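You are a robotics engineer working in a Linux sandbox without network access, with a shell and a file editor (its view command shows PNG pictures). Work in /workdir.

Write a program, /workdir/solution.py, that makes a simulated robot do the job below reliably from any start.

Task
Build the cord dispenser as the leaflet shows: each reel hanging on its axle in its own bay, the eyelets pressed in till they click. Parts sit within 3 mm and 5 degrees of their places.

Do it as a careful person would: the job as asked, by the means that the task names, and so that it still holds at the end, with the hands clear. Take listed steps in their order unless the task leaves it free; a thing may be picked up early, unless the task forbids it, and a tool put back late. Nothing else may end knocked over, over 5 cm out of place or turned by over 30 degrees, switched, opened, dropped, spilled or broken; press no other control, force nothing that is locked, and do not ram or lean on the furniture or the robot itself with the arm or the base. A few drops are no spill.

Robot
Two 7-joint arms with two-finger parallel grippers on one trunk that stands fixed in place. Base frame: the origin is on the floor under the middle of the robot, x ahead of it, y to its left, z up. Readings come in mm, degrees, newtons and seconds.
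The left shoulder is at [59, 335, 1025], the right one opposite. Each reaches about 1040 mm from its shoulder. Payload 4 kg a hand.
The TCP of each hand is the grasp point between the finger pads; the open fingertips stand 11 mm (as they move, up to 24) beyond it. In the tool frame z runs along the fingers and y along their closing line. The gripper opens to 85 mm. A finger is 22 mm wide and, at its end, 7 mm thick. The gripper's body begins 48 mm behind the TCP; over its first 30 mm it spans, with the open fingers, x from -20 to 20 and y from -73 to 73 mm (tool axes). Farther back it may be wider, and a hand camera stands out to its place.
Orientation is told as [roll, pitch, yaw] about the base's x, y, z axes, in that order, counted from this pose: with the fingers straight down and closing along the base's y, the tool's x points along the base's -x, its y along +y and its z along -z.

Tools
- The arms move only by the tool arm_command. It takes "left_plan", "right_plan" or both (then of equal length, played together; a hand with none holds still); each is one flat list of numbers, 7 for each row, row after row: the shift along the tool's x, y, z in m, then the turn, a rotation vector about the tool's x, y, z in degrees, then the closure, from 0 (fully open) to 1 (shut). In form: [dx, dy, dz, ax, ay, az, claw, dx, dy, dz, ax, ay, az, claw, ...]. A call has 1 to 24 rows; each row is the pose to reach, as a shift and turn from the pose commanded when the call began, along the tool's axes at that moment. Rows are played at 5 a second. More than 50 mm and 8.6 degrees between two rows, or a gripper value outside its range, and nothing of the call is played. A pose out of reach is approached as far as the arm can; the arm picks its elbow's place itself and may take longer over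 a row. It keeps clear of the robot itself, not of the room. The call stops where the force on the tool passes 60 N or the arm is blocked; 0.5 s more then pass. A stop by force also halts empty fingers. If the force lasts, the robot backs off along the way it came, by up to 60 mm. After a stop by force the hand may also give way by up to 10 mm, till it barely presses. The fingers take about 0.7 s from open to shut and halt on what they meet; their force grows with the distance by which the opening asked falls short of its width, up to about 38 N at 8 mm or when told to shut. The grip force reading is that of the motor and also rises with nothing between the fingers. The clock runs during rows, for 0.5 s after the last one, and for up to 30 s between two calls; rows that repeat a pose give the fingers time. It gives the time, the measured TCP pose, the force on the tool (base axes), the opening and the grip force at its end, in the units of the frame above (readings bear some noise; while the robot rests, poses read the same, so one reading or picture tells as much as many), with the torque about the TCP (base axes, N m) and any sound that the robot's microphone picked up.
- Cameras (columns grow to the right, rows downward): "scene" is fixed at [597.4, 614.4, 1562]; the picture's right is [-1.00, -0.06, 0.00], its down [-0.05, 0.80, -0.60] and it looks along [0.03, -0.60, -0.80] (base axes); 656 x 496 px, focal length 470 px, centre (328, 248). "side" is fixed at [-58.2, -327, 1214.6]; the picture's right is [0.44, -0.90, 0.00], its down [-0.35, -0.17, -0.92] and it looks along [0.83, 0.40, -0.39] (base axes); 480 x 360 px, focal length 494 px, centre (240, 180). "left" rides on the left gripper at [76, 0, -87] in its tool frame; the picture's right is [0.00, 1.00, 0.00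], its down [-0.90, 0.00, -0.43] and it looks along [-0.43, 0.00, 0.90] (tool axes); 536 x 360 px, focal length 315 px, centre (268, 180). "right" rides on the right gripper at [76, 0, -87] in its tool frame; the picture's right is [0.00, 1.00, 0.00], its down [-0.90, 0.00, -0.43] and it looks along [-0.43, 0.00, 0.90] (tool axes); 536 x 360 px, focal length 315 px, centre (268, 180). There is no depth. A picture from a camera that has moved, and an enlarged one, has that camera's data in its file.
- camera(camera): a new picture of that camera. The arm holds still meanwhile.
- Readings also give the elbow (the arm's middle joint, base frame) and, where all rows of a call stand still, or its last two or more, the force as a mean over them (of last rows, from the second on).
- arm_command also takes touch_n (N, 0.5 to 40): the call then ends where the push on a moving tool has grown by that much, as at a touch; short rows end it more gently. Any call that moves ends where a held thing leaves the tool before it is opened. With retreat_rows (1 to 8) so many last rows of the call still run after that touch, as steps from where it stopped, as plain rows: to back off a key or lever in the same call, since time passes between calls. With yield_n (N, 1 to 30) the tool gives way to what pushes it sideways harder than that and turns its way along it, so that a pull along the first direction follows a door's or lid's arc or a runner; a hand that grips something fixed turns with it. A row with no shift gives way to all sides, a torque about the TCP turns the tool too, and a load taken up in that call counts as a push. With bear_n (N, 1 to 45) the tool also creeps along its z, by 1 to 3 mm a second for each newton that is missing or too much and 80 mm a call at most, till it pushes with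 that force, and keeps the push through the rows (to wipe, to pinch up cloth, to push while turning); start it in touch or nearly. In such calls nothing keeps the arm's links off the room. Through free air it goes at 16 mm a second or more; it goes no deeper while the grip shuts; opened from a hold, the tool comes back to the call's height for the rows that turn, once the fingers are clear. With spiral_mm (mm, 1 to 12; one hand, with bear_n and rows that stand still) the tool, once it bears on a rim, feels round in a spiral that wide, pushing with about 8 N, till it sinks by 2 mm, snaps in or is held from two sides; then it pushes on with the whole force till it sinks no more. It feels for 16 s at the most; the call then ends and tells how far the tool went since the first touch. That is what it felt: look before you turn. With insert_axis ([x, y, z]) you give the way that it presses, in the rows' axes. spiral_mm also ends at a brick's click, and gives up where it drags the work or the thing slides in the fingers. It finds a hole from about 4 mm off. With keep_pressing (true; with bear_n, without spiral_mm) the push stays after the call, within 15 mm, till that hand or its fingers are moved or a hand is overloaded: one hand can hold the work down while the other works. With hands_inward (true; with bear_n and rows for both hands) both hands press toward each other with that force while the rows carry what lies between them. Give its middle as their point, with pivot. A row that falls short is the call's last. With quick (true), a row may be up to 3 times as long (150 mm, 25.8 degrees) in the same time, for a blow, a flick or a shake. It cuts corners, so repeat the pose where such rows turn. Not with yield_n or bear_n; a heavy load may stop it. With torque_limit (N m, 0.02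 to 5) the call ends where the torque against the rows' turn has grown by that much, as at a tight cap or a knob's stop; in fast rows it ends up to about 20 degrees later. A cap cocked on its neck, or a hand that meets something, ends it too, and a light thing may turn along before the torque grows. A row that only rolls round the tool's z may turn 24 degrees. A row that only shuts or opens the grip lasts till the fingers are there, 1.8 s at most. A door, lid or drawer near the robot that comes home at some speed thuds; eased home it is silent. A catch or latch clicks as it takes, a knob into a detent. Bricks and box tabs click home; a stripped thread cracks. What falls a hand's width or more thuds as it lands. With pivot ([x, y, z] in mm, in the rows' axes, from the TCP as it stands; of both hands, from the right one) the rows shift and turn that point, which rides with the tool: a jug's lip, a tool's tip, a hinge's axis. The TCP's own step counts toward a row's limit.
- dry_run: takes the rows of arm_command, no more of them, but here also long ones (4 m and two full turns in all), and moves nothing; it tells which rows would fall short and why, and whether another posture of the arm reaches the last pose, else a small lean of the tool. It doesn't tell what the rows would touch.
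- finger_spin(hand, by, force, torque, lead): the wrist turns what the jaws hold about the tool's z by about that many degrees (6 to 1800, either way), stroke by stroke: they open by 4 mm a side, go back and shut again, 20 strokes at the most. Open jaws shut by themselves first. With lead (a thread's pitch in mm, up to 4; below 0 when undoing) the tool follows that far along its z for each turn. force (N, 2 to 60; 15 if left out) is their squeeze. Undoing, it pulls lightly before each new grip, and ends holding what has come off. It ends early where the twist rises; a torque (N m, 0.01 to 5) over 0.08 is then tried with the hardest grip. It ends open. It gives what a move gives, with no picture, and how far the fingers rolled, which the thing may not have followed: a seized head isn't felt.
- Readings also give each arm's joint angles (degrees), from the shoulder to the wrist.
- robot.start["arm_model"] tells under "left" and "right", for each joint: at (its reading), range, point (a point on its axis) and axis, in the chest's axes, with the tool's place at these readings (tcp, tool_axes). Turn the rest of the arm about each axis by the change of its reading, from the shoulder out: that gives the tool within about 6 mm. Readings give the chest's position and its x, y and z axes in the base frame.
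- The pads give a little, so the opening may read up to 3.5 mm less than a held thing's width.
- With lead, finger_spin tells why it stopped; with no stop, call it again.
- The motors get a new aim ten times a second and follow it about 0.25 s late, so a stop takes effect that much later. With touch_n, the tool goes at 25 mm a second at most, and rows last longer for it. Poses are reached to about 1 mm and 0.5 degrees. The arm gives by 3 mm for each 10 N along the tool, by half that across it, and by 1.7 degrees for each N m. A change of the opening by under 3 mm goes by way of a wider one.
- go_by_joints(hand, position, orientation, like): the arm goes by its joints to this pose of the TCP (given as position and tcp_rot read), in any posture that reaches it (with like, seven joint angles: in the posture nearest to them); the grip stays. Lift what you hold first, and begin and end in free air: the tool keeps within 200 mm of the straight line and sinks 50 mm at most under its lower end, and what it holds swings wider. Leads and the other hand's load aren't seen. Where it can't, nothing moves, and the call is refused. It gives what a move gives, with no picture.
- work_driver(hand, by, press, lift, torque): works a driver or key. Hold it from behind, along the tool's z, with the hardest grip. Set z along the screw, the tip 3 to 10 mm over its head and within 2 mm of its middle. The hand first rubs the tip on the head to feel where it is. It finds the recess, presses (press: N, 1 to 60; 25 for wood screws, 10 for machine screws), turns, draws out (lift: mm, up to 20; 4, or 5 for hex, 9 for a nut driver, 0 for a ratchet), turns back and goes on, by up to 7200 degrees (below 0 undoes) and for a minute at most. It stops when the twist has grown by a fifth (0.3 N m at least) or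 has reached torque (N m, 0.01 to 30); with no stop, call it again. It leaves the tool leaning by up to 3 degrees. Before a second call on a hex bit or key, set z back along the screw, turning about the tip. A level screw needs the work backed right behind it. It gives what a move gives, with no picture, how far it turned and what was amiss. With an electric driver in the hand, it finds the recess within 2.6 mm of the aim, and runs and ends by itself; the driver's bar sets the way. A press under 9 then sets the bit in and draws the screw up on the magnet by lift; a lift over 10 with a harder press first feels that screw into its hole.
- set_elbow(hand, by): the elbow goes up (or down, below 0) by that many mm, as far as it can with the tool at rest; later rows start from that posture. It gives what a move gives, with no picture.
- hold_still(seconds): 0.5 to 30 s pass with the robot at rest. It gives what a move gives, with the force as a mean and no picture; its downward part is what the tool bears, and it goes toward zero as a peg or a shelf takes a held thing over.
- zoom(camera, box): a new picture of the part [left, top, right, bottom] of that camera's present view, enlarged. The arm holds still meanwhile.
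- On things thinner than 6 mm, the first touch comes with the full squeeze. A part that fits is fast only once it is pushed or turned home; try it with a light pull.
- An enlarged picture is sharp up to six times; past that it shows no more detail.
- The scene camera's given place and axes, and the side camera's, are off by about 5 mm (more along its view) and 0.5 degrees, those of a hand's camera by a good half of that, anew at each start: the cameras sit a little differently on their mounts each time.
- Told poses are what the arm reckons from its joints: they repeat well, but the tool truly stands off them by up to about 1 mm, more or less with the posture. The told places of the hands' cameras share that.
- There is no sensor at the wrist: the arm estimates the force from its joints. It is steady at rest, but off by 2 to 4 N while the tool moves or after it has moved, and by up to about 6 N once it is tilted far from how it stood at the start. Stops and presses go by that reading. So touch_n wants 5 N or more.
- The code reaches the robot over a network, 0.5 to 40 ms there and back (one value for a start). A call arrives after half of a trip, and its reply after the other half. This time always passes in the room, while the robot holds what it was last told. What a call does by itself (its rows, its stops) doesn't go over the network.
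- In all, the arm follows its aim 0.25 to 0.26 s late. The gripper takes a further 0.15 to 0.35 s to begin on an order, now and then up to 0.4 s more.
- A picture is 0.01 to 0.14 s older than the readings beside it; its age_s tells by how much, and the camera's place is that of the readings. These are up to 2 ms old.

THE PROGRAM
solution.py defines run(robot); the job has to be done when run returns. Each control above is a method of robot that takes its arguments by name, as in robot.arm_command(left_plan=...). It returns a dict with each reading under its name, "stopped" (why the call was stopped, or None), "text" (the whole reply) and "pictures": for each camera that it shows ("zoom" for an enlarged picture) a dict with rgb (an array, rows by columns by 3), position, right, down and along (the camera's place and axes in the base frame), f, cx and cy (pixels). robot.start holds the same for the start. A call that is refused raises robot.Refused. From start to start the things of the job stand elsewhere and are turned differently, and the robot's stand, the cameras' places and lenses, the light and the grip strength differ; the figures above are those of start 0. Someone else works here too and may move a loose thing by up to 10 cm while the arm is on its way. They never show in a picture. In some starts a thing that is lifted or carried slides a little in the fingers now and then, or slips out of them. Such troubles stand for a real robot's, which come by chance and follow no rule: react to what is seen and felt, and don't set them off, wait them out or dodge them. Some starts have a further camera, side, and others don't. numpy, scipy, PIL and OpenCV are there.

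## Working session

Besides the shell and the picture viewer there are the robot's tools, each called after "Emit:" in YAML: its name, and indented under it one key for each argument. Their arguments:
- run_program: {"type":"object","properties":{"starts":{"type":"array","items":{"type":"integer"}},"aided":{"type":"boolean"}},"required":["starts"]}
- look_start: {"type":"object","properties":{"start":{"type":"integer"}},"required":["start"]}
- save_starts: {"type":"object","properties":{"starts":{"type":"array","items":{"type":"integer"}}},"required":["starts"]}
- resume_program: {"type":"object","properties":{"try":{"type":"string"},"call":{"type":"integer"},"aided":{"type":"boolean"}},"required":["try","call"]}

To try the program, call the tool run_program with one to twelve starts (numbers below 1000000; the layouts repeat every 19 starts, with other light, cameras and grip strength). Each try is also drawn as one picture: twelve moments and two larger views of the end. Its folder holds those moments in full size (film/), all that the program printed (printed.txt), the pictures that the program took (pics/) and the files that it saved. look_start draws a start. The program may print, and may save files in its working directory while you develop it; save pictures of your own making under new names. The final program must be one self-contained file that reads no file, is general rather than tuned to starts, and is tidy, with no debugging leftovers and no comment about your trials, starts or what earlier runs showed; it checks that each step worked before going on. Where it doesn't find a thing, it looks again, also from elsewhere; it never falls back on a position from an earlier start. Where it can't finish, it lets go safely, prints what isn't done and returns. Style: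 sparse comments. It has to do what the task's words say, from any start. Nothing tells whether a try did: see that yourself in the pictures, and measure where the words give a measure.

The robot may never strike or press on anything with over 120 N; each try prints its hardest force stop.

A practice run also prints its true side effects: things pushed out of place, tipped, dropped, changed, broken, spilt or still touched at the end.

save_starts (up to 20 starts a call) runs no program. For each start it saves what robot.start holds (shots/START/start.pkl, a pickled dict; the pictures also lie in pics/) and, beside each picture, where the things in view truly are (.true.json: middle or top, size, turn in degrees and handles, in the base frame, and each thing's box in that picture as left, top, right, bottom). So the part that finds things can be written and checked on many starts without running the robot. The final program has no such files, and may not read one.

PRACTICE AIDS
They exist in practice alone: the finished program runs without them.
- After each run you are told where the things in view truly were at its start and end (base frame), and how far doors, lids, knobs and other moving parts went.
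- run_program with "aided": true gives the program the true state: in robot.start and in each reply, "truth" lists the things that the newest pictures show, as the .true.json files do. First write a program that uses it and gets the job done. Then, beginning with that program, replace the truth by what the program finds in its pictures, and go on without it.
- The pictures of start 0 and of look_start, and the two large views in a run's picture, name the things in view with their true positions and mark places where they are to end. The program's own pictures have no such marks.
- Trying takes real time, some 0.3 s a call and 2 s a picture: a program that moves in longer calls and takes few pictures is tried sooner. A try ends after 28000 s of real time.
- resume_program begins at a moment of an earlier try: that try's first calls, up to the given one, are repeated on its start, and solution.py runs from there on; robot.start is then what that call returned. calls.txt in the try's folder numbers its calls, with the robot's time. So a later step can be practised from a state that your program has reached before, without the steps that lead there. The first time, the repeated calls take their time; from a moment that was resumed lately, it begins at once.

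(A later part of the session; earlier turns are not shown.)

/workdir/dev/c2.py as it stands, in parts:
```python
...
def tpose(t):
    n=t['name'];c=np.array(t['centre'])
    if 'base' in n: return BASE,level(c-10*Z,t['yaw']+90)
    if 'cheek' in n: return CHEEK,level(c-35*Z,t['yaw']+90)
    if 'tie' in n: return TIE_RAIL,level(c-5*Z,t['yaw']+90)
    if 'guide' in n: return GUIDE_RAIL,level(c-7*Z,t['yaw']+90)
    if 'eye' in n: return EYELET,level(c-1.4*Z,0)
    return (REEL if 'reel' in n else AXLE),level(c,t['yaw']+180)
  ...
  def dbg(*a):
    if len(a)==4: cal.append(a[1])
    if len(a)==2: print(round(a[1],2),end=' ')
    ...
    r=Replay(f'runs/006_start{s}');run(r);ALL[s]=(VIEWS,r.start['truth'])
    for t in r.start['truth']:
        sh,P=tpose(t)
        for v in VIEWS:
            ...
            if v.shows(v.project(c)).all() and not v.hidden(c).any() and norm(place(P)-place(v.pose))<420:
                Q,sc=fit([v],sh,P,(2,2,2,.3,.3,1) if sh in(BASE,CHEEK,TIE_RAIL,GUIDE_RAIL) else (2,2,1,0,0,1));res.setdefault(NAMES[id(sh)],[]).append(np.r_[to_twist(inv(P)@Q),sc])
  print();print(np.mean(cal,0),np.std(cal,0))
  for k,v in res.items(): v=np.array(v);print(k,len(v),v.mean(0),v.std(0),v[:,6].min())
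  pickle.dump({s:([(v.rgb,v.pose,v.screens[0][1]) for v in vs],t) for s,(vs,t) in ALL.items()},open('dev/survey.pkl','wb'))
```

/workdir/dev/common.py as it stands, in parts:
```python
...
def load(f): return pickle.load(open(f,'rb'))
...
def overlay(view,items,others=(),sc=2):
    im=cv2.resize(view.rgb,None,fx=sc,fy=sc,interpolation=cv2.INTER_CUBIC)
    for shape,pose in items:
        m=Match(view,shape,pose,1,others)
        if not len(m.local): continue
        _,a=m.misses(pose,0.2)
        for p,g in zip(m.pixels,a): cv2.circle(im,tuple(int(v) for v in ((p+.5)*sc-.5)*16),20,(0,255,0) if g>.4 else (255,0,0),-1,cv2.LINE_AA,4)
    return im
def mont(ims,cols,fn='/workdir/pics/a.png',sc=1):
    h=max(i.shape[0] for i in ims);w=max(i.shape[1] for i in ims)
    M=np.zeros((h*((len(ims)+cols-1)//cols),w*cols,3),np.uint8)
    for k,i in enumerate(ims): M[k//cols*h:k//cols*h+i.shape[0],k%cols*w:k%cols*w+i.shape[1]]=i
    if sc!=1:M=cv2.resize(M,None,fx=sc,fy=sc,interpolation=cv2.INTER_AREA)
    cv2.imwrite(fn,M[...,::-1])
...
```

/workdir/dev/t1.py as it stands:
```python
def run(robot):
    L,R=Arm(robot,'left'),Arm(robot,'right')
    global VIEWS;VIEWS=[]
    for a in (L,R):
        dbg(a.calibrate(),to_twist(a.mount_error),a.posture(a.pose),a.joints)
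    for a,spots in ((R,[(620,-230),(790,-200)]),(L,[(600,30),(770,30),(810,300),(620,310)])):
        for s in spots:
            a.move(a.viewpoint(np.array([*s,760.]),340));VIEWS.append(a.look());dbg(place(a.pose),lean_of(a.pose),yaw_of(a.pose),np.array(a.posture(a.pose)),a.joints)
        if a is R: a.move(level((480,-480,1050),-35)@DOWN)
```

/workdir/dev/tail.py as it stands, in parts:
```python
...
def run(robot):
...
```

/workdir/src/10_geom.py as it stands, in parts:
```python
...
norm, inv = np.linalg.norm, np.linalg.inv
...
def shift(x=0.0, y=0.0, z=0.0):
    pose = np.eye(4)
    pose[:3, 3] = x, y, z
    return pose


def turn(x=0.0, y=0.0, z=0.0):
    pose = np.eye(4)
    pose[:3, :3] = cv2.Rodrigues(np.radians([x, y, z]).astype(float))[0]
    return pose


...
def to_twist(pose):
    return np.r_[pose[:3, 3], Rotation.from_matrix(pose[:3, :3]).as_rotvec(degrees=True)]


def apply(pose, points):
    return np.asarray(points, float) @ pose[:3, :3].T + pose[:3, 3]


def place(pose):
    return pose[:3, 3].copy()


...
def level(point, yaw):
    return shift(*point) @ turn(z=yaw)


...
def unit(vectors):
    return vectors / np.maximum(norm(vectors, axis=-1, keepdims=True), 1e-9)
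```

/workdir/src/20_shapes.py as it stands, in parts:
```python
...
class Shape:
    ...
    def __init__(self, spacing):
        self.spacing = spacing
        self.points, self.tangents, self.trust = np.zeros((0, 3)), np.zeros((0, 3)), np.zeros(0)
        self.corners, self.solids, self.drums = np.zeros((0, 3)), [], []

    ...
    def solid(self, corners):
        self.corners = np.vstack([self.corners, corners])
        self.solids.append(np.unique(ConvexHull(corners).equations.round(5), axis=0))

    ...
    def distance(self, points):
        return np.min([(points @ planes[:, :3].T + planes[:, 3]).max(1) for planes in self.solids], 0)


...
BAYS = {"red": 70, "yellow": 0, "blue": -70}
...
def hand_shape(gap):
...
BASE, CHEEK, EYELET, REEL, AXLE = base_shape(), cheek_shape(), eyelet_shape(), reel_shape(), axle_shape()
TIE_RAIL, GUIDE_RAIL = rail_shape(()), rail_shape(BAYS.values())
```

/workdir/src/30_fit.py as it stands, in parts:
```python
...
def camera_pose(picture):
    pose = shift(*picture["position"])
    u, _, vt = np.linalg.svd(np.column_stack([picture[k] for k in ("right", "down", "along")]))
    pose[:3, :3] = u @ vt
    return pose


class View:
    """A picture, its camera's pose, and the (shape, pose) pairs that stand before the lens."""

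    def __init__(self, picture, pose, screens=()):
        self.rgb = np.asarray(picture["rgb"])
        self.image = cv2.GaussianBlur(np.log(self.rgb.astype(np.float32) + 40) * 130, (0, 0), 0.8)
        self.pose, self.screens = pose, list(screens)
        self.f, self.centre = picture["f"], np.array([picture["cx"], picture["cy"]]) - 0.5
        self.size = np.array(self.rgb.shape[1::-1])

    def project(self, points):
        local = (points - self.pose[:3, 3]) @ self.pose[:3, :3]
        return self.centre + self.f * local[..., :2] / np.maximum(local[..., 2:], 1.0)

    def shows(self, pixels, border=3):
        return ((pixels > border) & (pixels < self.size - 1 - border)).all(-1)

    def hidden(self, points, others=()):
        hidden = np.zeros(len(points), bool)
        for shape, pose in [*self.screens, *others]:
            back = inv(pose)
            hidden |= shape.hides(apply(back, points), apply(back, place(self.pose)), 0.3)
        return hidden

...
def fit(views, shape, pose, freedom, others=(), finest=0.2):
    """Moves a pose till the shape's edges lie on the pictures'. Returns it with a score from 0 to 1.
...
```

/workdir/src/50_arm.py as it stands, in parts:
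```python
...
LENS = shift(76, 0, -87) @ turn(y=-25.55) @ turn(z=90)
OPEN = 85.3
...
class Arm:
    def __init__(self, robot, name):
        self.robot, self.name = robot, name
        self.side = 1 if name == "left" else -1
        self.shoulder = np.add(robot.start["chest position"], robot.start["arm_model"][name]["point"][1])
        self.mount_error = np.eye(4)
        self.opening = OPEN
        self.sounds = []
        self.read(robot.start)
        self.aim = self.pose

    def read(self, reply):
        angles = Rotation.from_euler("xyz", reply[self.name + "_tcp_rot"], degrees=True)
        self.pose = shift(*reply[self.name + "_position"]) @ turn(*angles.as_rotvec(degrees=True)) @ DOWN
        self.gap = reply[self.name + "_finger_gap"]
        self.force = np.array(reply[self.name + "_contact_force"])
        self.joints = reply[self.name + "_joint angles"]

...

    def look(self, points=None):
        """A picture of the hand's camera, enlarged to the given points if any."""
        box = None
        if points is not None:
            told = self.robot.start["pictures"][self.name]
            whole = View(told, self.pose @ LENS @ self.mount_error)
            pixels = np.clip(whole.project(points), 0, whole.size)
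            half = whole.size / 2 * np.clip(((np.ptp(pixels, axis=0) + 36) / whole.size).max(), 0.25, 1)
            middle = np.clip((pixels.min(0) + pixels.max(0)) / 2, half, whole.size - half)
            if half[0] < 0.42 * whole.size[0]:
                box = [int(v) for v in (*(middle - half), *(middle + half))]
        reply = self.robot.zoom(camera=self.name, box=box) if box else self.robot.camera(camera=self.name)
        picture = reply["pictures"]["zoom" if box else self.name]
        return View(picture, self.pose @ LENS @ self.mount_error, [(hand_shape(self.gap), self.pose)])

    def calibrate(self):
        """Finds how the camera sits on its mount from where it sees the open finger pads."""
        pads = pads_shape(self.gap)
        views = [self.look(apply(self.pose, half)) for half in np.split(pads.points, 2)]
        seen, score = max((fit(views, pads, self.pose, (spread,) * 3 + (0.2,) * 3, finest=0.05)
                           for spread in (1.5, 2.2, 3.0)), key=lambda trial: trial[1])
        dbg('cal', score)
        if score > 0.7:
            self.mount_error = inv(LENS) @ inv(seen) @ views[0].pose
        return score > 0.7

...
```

```bash
cd /workdir; python3 - <<'E'
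s=open('src/50_arm.py').read()
s=s.replace("""        seen, score = max((fit""","""        for view in views:
            view.screens = []
        seen, score = max((fit""")
open('src/50_arm.py','w').write(s)
E
time python3 dev/c2.py
cat > dev/c3.py <<'E'
__name__='x';exec(open('dev/c2.py').read())
S=load('dev/survey.pkl');st={}
def mk(rgb,pose,tool): return View(dict(rgb=rgb,f=315.3,cx=268,cy=180),pose,[(hand_shape(85.3),tool)])
for s,(vs,truth) in S.items():
  things=[tpose(t) for t in truth]
  for a in vs:
    v=mk(*a);lg=np.log(cv2.GaussianBlur(v.rgb.astype(np.float32),(0,0),1)+8)
    G=np.stack(np.meshgrid(np.arange(500,880,12),np.arange(-330,480,12),[740]),-1).reshape(-1,3);u=v.project(G);u=u[v.shows(u)&~v.hidden(G)].astype(int)
    c=lg[u[:,1],u[:,0]];c=c[np.ptp(c,axis=1)<.25];w=np.median(c,0);st.setdefault('white',[]).append([[w[0]-w[1],w[1]-w[2],w[1]]])
    f=lg-w;f=np.stack([f[...,0]-f[...,1],f[...,1]-f[...,2],f[...,1]],-1)
    c=c-w;st.setdefault('table',[]).append(np.c_[c[:,0]-c[:,1],c[:,1]-c[:,2],c[:,1]])
    for t,(sh,P) in zip(truth,things):
        lo,hi=sh.corners.min(0),sh.corners.max(0);q=np.random.uniform(lo,hi,(300,3));q=q[sh.distance(q)<-2.5]
        if sh is REEL: q=q*[.4,.4,.1]+[0,0,20]
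        if sh is EYELET:q=q[q[:,2]>3]
        q=apply(P,q);u=v.project(q);u=u[v.shows(u)&~v.hidden(q,[x for x in things if x[1] is not P])].round().astype(int)
        if norm(place(P)-place(v.pose))<430: st.setdefault(t['name'],[]).append(f[u[:,1],u[:,0]])
for k,v in st.items(): print(k,*np.percentile(np.vstack(v),[2,15,50,85,98],axis=0).T)
E
python3 dev/c3.py
```

```text
0.92 0.91 0.91 0.92 0.63 0.93 0.92 0.82 0.9 0.88 0.91 0.93 0.9 0.9 0.91 0.92 
[-0.67 -0.56  0.89  0.15  0.01  0.02] [2.   1.42 2.36 0.18 0.12 0.13]
base 5 [-0.07 -0.67  0.36 -0.09 -0.04 -0.02  0.83] [0.81 0.93 3.11 0.08 0.1  0.4  0.02] 0.7999560204026592
cheek 39 [-0.35 -0.08  0.23  0.   -0.21 -0.01  0.76] [0.88 1.29 2.36 0.27 0.15 0.29 0.05] 0.6642544040259011
axle 35 [ 0.83 -0.38 -0.5   0.    0.    0.17  0.52] [1.14 1.01 0.96 0.   0.   0.58 0.05] 0.4463347059362329
reel 44 [-0.48 -0.01  0.02  0.    0.   -0.01  0.65] [0.89 0.73 0.97 0.   0.   0.59 0.11] 0.2433937847247159
guide 6 [ 0.14  0.43 -0.19  0.06 -0.43  0.06  0.75] [0.88 0.52 0.31 0.08 0.05 0.23 0.03] 0.7107581291326406
tie 8 [-0.33  0.12  0.67 -0.01 -0.47  0.03  0.77] [1.13 0.69 2.45 0.08 0.13 0.2  0.05] 0.6739028931541975
eye 37 [-0.08  0.13 -0.29  0.   -0.    0.    0.78] [1.22 1.09 0.61 0.   0.   0.   0.05] 0.6585647013441038
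white [nan nan nan nan nan] [nan nan nan nan nan] [nan nan nan nan nan]
table [-0.05 -0.01 -0.    0.02  0.11] [-0.06 -0.01 -0.    0.02  0.09] [-0.9  -0.35  0.    0.13  0.28]
steel axle [-0.06 -0.04 -0.02  0.    0.05] [-0.08 -0.06 -0.03 -0.01  0.05] [-0.17 -0.02  0.11  0.34  0.47]
red reel [0.84 0.93 1.01 1.07 1.1 ] [-0.14 -0.12 -0.1  -0.08 -0.05] [-1.3  -1.21 -1.08 -0.93 -0.82]
yellow reel [0.05 0.12 0.14 0.15 0.15] [0.23 1.11 1.22 1.3  1.35] [-0.16 -0.07  0.02  0.13  0.24]
blue reel [-0.49 -0.47 -0.44 -0.4  -0.18] [-0.69 -0.67 -0.65 -0.63 -0.4 ] [-0.77 -0.69 -0.61 -0.5  -0.36]
guide rail [-0.09 -0.06 -0.05 -0.01  0.01] [-0.13 -0.11 -0.08 -0.04 -0.  ] [-1.96 -1.03 -0.85 -0.68 -0.52]
tie rail [0.11 0.12 0.13 0.14 0.17] [0.18 0.21 0.23 0.25 0.28] [-0.54  0.09  0.2   0.26  0.32]
dispenser base [0.16 0.2  0.24 0.27 0.3 ] [0.06 0.1  0.15 0.19 0.24] [-1.63 -1.17 -0.63 -0.46 -0.36]
side cheek [0.07 0.13 0.17 0.2  0.23] [0.16 0.23 0.28 0.33 0.37] [-0.77 -0.4  -0.14  0.03  0.2 ]
cord eyelet [-0.07 -0.05 -0.03 -0.02  0.  ] [-0.07 -0.06 -0.04 -0.02 -0.  ] [-0.45  0.09  0.34  0.45  0.49]
real	0m9.134s
user	0m15.398s
sys	0m0.224s
numpy/_core/fromnumeric.py:3860: RuntimeWarning: Mean of empty slice.
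  return _methods._mean(a, axis=axis, dtype=dtype,
numpy/_core/_methods.py:136: RuntimeWarning: invalid value encountered in divide
  ret = um.true_divide(
```

```bash
cd /workdir; python3 - <<'E'
s=open('src/50_arm.py').read()
a=s.index("        seen, score = max((fit");b=s.index("        dbg('cal'")
s=s[:a]+"""        seen, score = max((fit(views, pads, self.pose @ shift(*offset), (1.7, 1.7, 1.7, 0.2, 0.2, 0.2), finest=0.05)
                           for offset in itertools.product((-4, 0, 4), repeat=3)), key=lambda trial: trial[1])
"""+s[b:]
s=s.replace("score > 0.7","score > 0.8")
open('src/50_arm.py','w').write(s)
s=open('dev/c2.py').read()
s=s.replace("    for t in r.start['truth']:","    per={}\n    for t in r.start['truth']:")
s=s.replace("append(np.r_[to_twist(inv(P)@Q),sc])","append(np.r_[to_twist(inv(P)@Q),sc])\n                if sh in(CHEEK,BASE):per.setdefault(0,[]).append(place(Q)-place(P))\n    print(s,cal[-2],np.mean(per[0],0),np.std(per[0],0))")
open('dev/c2.py','w').write(s)
E
time python3 dev/c2.py
```

```text
0.92 0.91 1 [-0.12 -0.74  1.42  0.19 -0.08  0.19] [-0.48  0.25 -0.17] [0.37 0.47 0.97]
0.91 0.92 2 [-0.53 -0.19 -0.41  0.35 -0.08  0.08] [ 0.36 -0.14 -0.85] [0.38 0.35 0.59]
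0.75 0.93 3 [0. 0. 0. 0. 0. 0.] [-1.82 -2.98  6.82] [0.4  0.41 0.5 ]
0.92 0.9 6 [ 0.16 -1.15 -1.75  0.3   0.01  0.02] [-0.33  0.09 -0.71] [0.51 0.33 0.24]
0.9 0.88 8 [ 1.46 -2.18  5.61  0.22 -0.06  0.1 ] [-0.96 -1.05 -0.5 ] [0.24 0.29 0.79]
0.91 0.93 11 [-1.31 -0.04  2.24  0.38 -0.12  0.1 ] [ 0.26  0.24 -0.63] [0.26 0.43 0.42]
0.91 0.9 12 [-0.28 -1.8  -2.02  0.23  0.06  0.29] [ 0.61  1.73 -0.5 ] [0.43 0.74 1.02]
0.91 0.92 16 [-1.7  -0.16  0.06 -0.09 -0.02  0.02] [-0.7   0.54 -0.84] [0.39 0.56 0.47]

[-0.67 -0.62  1.04  0.17  0.01  0.02] [2.   1.37 2.55 0.18 0.12 0.14]
base 5 [-0.07 -0.67  0.36 -0.09 -0.04 -0.01  0.83] [0.81 0.93 3.11 0.07 0.1  0.4  0.02] 0.7999560204026592
cheek 39 [-0.38 -0.06  0.22  0.01 -0.21 -0.01  0.76] [0.86 1.32 2.37 0.27 0.15 0.29 0.05] 0.6642544040259011
axle 35 [ 0.69 -0.38 -0.6   0.    0.    0.17  0.52] [1.04 1.   0.86 0.   0.   0.59 0.05] 0.4453791083167404
reel 44 [-0.58 -0.01 -0.14  0.    0.   -0.    0.65] [0.86 0.74 0.74 0.   0.   0.58 0.11] 0.2433937847247159
guide 6 [ 0.11  0.47 -0.18  0.06 -0.43  0.05  0.75] [0.84 0.57 0.31 0.08 0.05 0.24 0.03] 0.7107641969878942
tie 8 [-0.35  0.15  0.67 -0.01 -0.47  0.02  0.77] [1.11 0.73 2.45 0.09 0.13 0.2  0.05] 0.6739028931541975
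eye 37 [-0.1   0.14 -0.29  0.   -0.    0.    0.78] [1.22 1.13 0.61 0.   0.   0.   0.05] 0.6585647013441038
real	0m17.838s
user	0m32.552s
sys	0m0.255s
```

```bash
cd /workdir; python3 - <<'E'
s=open('src/50_arm.py').read()
s=s.replace("(-4, 0, 4)","(-5, 0, 5)").replace("score > 0.8","score > 0.65")
s=s.replace("def look(self, points=None):","def look(self, points=None, margin=18):").replace("+ 36) / whole","+ 2 * margin) / whole").replace("apply(self.pose, half))","apply(self.pose, half), 26)")
open('src/50_arm.py','w').write(s)
s=open('src/20_shapes.py').read()
s=s.replace("self.corners, self.solids, self.drums = np.zeros((0, 3)), [], []","self.corners, self.hulls, self.solids, self.drums = np.zeros((0, 3)), [], [], []")
s=s.replace("""        self.solids.append(np""","""        self.hulls.append(np.array(corners, float))
        self.solids.append(np""")
open('src/20_shapes.py','w').write(s)
E
cat > src/40_search.py <<'E'

# ---------------------------------------------------------------- finding parts anywhere in a picture

TABLE = 740.0
WORK_AREA = np.array([[440, -440], [990, 550]])

# Middle and spread of log(red / green), log(green / blue) and log(green), counted from the table's grey.
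COLOURS = {
    "beech": ((0.17, 0.31, -0.15), (0.10, 0.16, 0.8)),
    "walnut": ((0.27, 0.16, -0.9), (0.15, 0.13, 0.8)),
    "black": ((-0.04, -0.06, -1.3), (0.12, 0.13, 0.85)),
    "white": ((-0.02, -0.03, 0.5), (0.10, 0.10, 0.5)),
    "steel": ((-0.02, -0.03, 0.15), (0.10, 0.10, 0.7)),
    "red": ((1.1, -0.1, -1.1), (0.55, 0.3, 1.0)),
    "yellow": ((0.14, 1.4, -0.1), (0.17, 0.7, 0.8)),
    "blue": ((-0.48, -0.7, -0.7), (0.33, 0.4, 0.9)),
}


class Kind:
    """A sort of part. rests are the ways it can lie on the table, each with the turn after which it repeats."""

    def __init__(self, name, shape, colour, good, rests):
        self.name, self.shape, self.colour, self.good, self.rests = name, shape, colour, good, rests
        low, high = shape.corners.min(0), shape.corners.max(0)
        self.middle, self.size = (low + high) / 2, high - low
        inner = np.random.default_rng(1).uniform(low, high, (600, 3))
        self.inner = inner[shape.distance(inner) < -2][:28]

    def paint(self, pose, eye):
        """Points that show the part's colour."""
        if self.shape is not REEL:
            return apply(pose, self.inner)
        facing = unit(apply(inv(pose), eye) * (1, 0, 1))
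        return apply(pose, self.inner * (0.2, 0.6, 0.2) + 22 * facing)


KINDS = {kind.name: kind for kind in [
    Kind("base", BASE, "walnut", 0.5, [(shift(), 180)]),
    Kind("cheek", CHEEK, "beech", 0.5, [(shift(), 180), (shift(0, 35, 9) @ turn(x=90), 360)]),
    Kind("tie rail", TIE_RAIL, "beech", 0.5, [(shift(z=12), 180), (shift(), 180)]),
    Kind("guide rail", GUIDE_RAIL, "black", 0.45, [(shift(z=12), 180), (shift(), 180)]),
    Kind("eyelet", EYELET, "white", 0.45, [(shift(z=13.5), 1), (shift(z=9) @ turn(x=90), 360),
                                           (shift(z=11) @ turn(x=180), 1)]),
    Kind("axle", AXLE, "steel", 0.35, [(shift(z=21), 180), (shift(z=5), 180)]),
    *(Kind(colour + " reel", REEL, colour, 0.42, [(shift(z=36), 180), (shift(z=28), 180),
                                                  (shift(z=23) @ turn(x=90), 1)]) for colour in BAYS)]}


def grid(low, high, step, z):
    return np.stack(np.meshgrid(*(np.arange(a, b, step) for a, b in zip(low, high)), [z]), -1).reshape(-1, 3)


def log_colours(view):
    red, green, blue = np.log(cv2.GaussianBlur(view.rgb.astype(np.float32), (0, 0), 1) + 8).transpose(2, 0, 1)
    return np.dstack([red - green, green - blue, green])


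def sample(view, image, points, outside=0.0):
    pixels = view.project(points)
    index = np.clip(np.rint(pixels), 0, view.size - 1).astype(int)
    return np.where(view.shows(pixels, 0), image[index[..., 1], index[..., 0]], outside)


def colour_cast(view):
    """The tint of the table in a wide view."""
    points = grid(*WORK_AREA, 10, TABLE)
    points = points[view.shows(view.project(points)) & ~view.hidden(points)]
    colours = np.column_stack([sample(view, layer, points) for layer in log_colours(view).transpose(2, 0, 1)])
    tints = colours[colours[:, 2] > np.percentile(colours[:, 2], 30), :2]
    common = tints[np.argmax((norm(tints[:, None] - tints[::7], axis=2) < 0.03).sum(1))]
    return np.median(tints[norm(tints - common, axis=1) < 0.05], 0)


def colour_map(view, colour):
    """For each pixel, how much it looks like the colour, from 0 to 1."""
    if colour not in view.maps:
        colours = log_colours(view) - (*view.cast, 0)
        grey = colours[(norm(colours[..., :2], axis=2) < 0.07) & (colours[..., 2] > 4.3), 2]
        colours[..., 2] -= np.clip(np.median(grey), 4.7, 5.25) if grey.size else 5.0
        middle, spread = COLOURS[colour]
        view.maps[colour] = 1 / (1 + (((colours - middle) / spread) ** 2).sum(2) ** 3)
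    return view.maps[colour]


def edge_maps(view):
    """For eight directions, how surely an edge across that direction lies near each pixel."""
    if "edges" not in view.maps:
        dx, dy = (cv2.Sobel(view.image, cv2.CV_32F, *order) / 8 for order in ((1, 0), (0, 1)))
        strongest = (dx ** 2 + dy ** 2).argmax(2)[..., None]
        dx, dy = (np.take_along_axis(d, strongest, 2)[..., 0] for d in (dx, dy))
        merit, angle = (dx ** 2 + dy ** 2) / (dx ** 2 + dy ** 2 + 25), np.arctan2(dy, dx)
        view.maps["edges"] = [ndimage.gaussian_filter(ndimage.maximum_filter(
            merit * np.cos(angle - k * np.pi / 8) ** 12, 3), 0.8) for k in range(8)]
    return view.maps["edges"]


def colour_share(views, kind, pose, others=()):
    shares = []
    for view in views:
        points = kind.paint(pose, place(view.pose))
        points = points[view.shows(view.project(points)) & ~view.hidden(points, others)]
        shares += list(sample(view, colour_map(view, kind.colour), points))
    return np.mean(shares) if shares else 0.0


def guesses(view, kind, rests, area=WORK_AREA):
    """Rough poses at which the part's colour and edges both show, best first."""
    colours, edges, eye = colour_map(view, kind.colour), edge_maps(view), place(view.pose)
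    step, found = (2 if kind.size.min() < 19 and kind.size.max() < 70 else 3), []
    for (rest, period), corner in itertools.product(rests, grid(*area, 110, TABLE)):
        spots = grid((-55, -55), (55, 55), step, 0)
        home = shift(*corner + (55, 55, 0))
        spots = spots[sample(view, colours, kind.paint(home @ rest, eye).mean(0) + spots) > 0.15]
        for yaw in np.arange(0, period, np.clip(600 / kind.size.max(), 2.5, 15)) if len(spots) else ():
            pose = home @ turn(z=yaw) @ rest
            share = sample(view, colours, kind.paint(pose, eye)[:14] + spots[:, None], 0.5).mean(1)
            likely = np.flatnonzero(share > 0.5)
            if not likely.size:
                continue
            points, tangents, _ = kind.shape.edges(apply(inv(pose), eye))
            every = len(points) // 50 + 1
            ends = [apply(pose, points[::every] + k * tangents[::every]) for k in (0, 1)]
            along = view.project(ends[1]) - view.project(ends[0])
            bins = np.rint(np.arctan2(along[:, 0], -along[:, 1]) * 8 / np.pi).astype(int) % 8
            score = sum(sample(view, edges[k], ends[0][bins == k] + spots[likely, None], 0.2).sum(1)
                        for k in set(bins)) * share[likely] / len(bins)
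            for _ in range(3):
                best = score.argmax()
                found.append((score[best], shift(*spots[likely[best]]) @ pose))
                score = score * (norm(spots[likely] - spots[likely[best]], axis=1) > 14)
    return [pose for score, pose in sorted(found, key=lambda guess: -guess[0]) if score > 0.15]


def distinct(poses, apart, count):
    kept = []
    for pose in poses:
        if len(kept) < count and all(norm(place(pose) - place(other)) > apart for other in kept):
            kept.append(pose)
    return kept


def freedom_at(pose, along, up, tilt, spin):
    """Spreads about the vertical and the level, told in a pose's own axes."""
    upright = pose[2, :3] ** 2
    return np.r_[along + (up - along) * upright, tilt + (spin - tilt) * upright]


def detect(views, kind, rests, count=8, area=WORK_AREA):
    """(score, pose) of what looks like the part in any of the views, best first."""
    found = []
    for view in views:
        for guess in distinct(guesses(view, kind, rests, area), 9, count):
            pose, score = fit([view], kind.shape, guess, freedom_at(guess, 2, 1, 0.2, 2))
            points = apply(pose, kind.inner)
            shown = np.mean(view.shows(view.project(points)) & ~view.hidden(points))
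            found.append((score * colour_share([view], kind, pose) * min(1, 0.3 + shown), pose))
    return sorted(found, key=lambda item: -item[0])

E
python3 - <<'E'
s=open('/workdir/src/30_fit.py').read()
s=s.replace("pose, screens=()):","pose, screens=(), cast=(0, 0)):").replace("self.pose, self.screens = pose, list(screens)","self.pose, self.screens, self.cast, self.maps = pose, list(screens), cast, {}")
open('/workdir/src/30_fit.py','w').write(s)
s=open('/workdir/src/50_arm.py').read()
s=s.replace("        self.aim = self.pose\n\n    def read","""        self.aim = self.pose
        self.cast = colour_cast(View(robot.start["pictures"][name], self.pose @ LENS, [(hand_shape(OPEN), self.pose)]))

    def read""").replace("[(hand_shape(self.gap), self.pose)])","[(hand_shape(self.gap), self.pose)], self.cast)")
open('/workdir/src/50_arm.py','w').write(s)
s=open('/workdir/dev/c2.py').read()
s=s.replace("v.screens[0][1])","v.screens[0][1],v.cast)")
open('/workdir/dev/c2.py','w').write(s)
E
python3 dev/c2.py | tail -9
cat > dev/c4.py <<'E'
__name__='x';exec(open('dev/c2.py').read())
S=load('dev/survey.pkl');st={}
def mk(rgb,pose,tool,cast): return View(dict(rgb=rgb,f=315.3,cx=268,cy=180),pose,[(hand_shape(85.3),tool)],cast)
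for name,kind in KINDS.items():
  t0=time.time();print(name,end=': ')
  for s,(vs,truth) in S.items():
    views=[mk(*a) for a in vs];F=detect(views,kind,kind.rests[:1])
    T=[tpose(t)[1] for t in truth if name in t['name']]
    good=[max([sc for sc,p in F if norm(place(p)-place(P))<5]+[0]) for P in T]
    bad=[(sc,p) for sc,p in F if min(norm(place(p)-place(P)) for P in T)>20]+[(0,shift())]
    print(f'{min(good):.2f}/{bad[0][0]:.2f}',place(bad[0][1]).round()[:2] if bad[0][0]>min(good)-.1 else '',end=' ')
  print(round((time.time()-t0)/8,1),'s')
E
python3 dev/c4.py
```

```text
[-0.65 -0.77  1.6   0.17  0.02  0.  ] [2.04 1.42 3.09 0.19 0.13 0.14]
base 5 [ 0.13 -0.41 -1.4  -0.06 -0.01  0.01  0.83] [0.47 0.45 0.53 0.04 0.14 0.35 0.02] 0.8014104461991223
cheek 39 [-0.25  0.06 -0.52  0.   -0.21  0.01  0.76] [0.69 1.01 0.76 0.27 0.15 0.29 0.05] 0.6704340629740596
axle 35 [ 0.77 -0.4  -0.6   0.    0.    0.19  0.52] [1.01 1.03 0.86 0.   0.   0.59 0.05] 0.43906411764182074
reel 44 [-0.58  0.04 -0.14  0.    0.    0.    0.66] [0.84 0.72 0.75 0.   0.   0.56 0.07] 0.5227657199537495
guide 6 [ 0.13  0.43 -0.2   0.06 -0.43  0.06  0.75] [0.87 0.52 0.32 0.08 0.06 0.23 0.03] 0.7107548516158841
tie 8 [-0.2   0.2  -0.3   0.01 -0.47  0.04  0.77] [0.95 0.61 0.35 0.07 0.13 0.21 0.05] 0.6747767854547525
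eye 37 [-0.4   0.08 -0.46  0.   -0.    0.    0.78] [0.54 1.11 0.3  0.   0.   0.   0.04] 0.6910131887086485
Still running in the background as job /tmp/bash_jobs.1000/ab2107ea301d (pid 1570).
```

```bash
cd /workdir; kill -- -$(cat /tmp/bash_jobs.1000/ab2107ea301d/pid); export OMP_NUM_THREADS=1 OPENBLAS_NUM_THREADS=1; cat > dev/c5.py <<'E'
exec(open('dev/c4.py').read().split('for name')[0])
import cProfile
views=[mk(*a) for a in S[3][0]]
for name,kind in KINDS.items():
    t0=time.time();F=detect([views[0],views[5]],kind,kind.rests[:1]);print(name,time.time()-t0,np.array([f[0] for f in F]),flush=True)
cProfile.run("detect([views[0],views[5]],KINDS['cheek'],KINDS['cheek'].rests[:1]);detect([views[0]],KINDS['axle'],KINDS['axle'].rests[:1])",sort='tottime')
E
timeout 300 python3 dev/c5.py | head -24
```

```text
base 2.8745622634887695 [0.75 0.7  0.63 0.53 0.5  0.44 0.43 0.41 0.4  0.38 0.37 0.35 0.3  0.3  0.25 0.21]
cheek 1.6824769973754883 [0.67 0.67 0.63 0.62 0.44 0.44 0.36 0.25 0.24 0.23 0.23 0.23 0.21 0.18 0.17 0.17]
tie rail 1.6414380073547363 [0.66 0.4  0.37 0.35 0.31 0.23 0.19 0.19 0.16 0.15 0.12 0.11 0.1  0.08 0.06]
guide rail 6.380616664886475 [0.22 0.13 0.09 0.08 0.08 0.   0.   0.   0.   0.   0.   0.   0.   0.   0.   0.  ]
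eyelet 0.6187100410461426 [0.75 0.75 0.75 0.34 0.33 0.32 0.3  0.28 0.27 0.27 0.13 0.1  0.09 0.08 0.   0.  ]
axle 8.638261556625366 [0.56 0.55 0.54 0.49 0.47 0.47 0.45 0.43 0.39 0.23 0.22 0.18 0.11 0.09 0.   0.  ]
red reel 0.3602430820465088 [0.74 0.39 0.38 0.3  0.29 0.26 0.25 0.22]
yellow reel 0.2530522346496582 [0.56 0.33 0.31 0.29 0.28 0.24 0.23 0.22]
blue reel 0.254091739654541 [0.76 0.44 0.36 0.31 0.26 0.24 0.2  0.17]
         791227 function calls in 5.691 seconds

   Ordered by: internal time

   ncalls  tottime  percall  cumtime  percall filename:lineno(function)
     9951    1.412    0.000    1.412    0.000 30_fit.py:21(project)
    36785    0.958    0.000    0.958    0.000 {method 'reduce' of 'numpy.ufunc' objects}
     6756    0.506    0.000    3.254    0.000 40_search.py:59(sample)
     5878    0.449    0.000    2.806    0.000 40_search.py:126(<genexpr>)
     6954    0.351    0.000    0.351    0.000 _methods.py:98(_clip)
        3    0.331    0.110    5.118    1.706 40_search.py:107(guesses)
     6920    0.296    0.000    0.940    0.000 30_fit.py:25(shows)
     1151    0.201    0.000    0.351    0.000 20_shapes.py:68(hides)
      987    0.084    0.000    0.716    0.001 20_shapes.py:53(edges)
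    21074    0.079    0.000    0.079    0.000 {method 'astype' of 'numpy.ndarray' objects}bash: kill: (-1570) - No such process
Traceback (most recent call last):
  File "/workdir/dev/c5.py", line 6, in <module>
    cProfile.run("detect([views[0],views[5]],KINDS['cheek'],KINDS['cheek'].rests[:1]);detect([views[0]],KINDS['axle'],KINDS['axle'].rests[:1])",sort='tottime')
    ~~~~~~~~~~~~^^^^^^^^^^^^^^^^^^^^^^^^^^^^^^^^^^^^^^^^^^^^^^^^^^^^^^^^^^^^^^^^^^^^^^^^^^^^^^^^^^^^^^^^^^^^^^^^^^^^^^^^^^^^^^^^^^^^^^^^^^^^^^^^^^^^^^^^^^^^^^^
BrokenPipeError: [Errno 32] Broken pipe
```

```bash
tail -9 /tmp/bash_jobs.1000/ab2107ea301d/stdout
```

```text
base: 0.80/0.53  0.83/0.58  0.75/0.53  0.75/0.52  0.84/0.59  0.87/0.71  0.85/0.70  0.82/0.54  8.9 s
cheek: 0.75/0.46  0.72/0.44  0.62/0.33  0.64/0.32  0.69/0.38  0.48/0.33  0.67/0.36  0.67/0.42  5.2 s
tie rail: 0.66/0.41  0.77/0.52  0.66/0.40  0.69/0.35  0.69/0.46  0.59/0.35  0.65/0.42  0.75/0.47  5.5 s
guide rail: 0.70/0.43  0.69/0.39  0.63/0.50  0.62/0.33  0.73/0.59  0.77/0.43  0.74/0.39  0.74/0.39  15.1 s
eyelet: 0.79/0.32  0.74/0.37  0.75/0.34  0.74/0.35  0.67/0.34  0.66/0.42  0.73/0.38  0.70/0.44  2.7 s
axle: 0.52/0.72 [924. 122.] 0.43/0.64 [938.  90.] 0.55/0.68 [860. 170.] 0.50/0.69 [ 732. -199.] 0.48/0.68 [911. 179.] 0.71/0.57  0.69/0.62 [ 703. -330.] 0.52/0.70 [937. -35.] 27.1 s
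red reel: 0.66/0.29  0.74/0.40  0.74/0.18  0.69/0.36  0.72/0.25  0.68/0.30  0.72/0.32  0.76/0.22  2.1 s
yellow reel: 0.59/0.34  0.68/0.33  0.68/0.27  0.64/0.47  0.61/0.35  0.67/0.31  0.67/0.36  0.64/0.37  2.2 s
blue reel: 0.64/0.23  0.73/0.33  0.76/0.18  0.65/0.21  0.60/0.05  0.77/0.29  0.74/0.23  0.76/0.18  1.9 s
```

```bash
cd /workdir; export OMP_NUM_THREADS=1 OPENBLAS_NUM_THREADS=1; sed -i '1i import os;os.environ["OPENBLAS_NUM_THREADS"]="1";os.environ["OMP_NUM_THREADS"]="1"' dev/common.py; cat > dev/c5.py <<'E'
exec(open('dev/c4.py').read().split('for name')[0])
ims=[]
for s,(vs,truth) in S.items():
    v=mk(*vs[0]);T=[tpose(t)[1] for t in truth if 'axle' in t['name']]
    u=v.project(place(T[1])).astype(int);ims.append(cv2.resize(v.rgb[max(0,u[1]-70):u[1]+70,u[0]-60:u[0]+60],None,fx=2,fy=2,interpolation=cv2.INTER_CUBIC))
top=np.hstack([cv2.resize(i,(240,280)) for i in ims])
p=load('runs/004_start0/v1_1.pkl');v=View(p,camera_pose(p));P,sc=fit([v],AXLE,level((623,-277,761),4),(4,3,1,.3,0,1));print(sc)
a=overlay(v,[(AXLE,P)],sc=3)[400:700,300:1260]
p=load('runs/004_start0/v0_1.pkl');v=View(p,camera_pose(p));P,sc=fit([v],AXLE,level((680,-272,757),4),(4,3,1,.3,0,1));print(sc)
b=overlay(v,[(AXLE,P)],sc=4)[600:900,600:1560]
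mont([top,np.hstack([a,b])],1)
E
python3 dev/c5.py
```

```text
0.6191715133862705
0.5370040235625033
```

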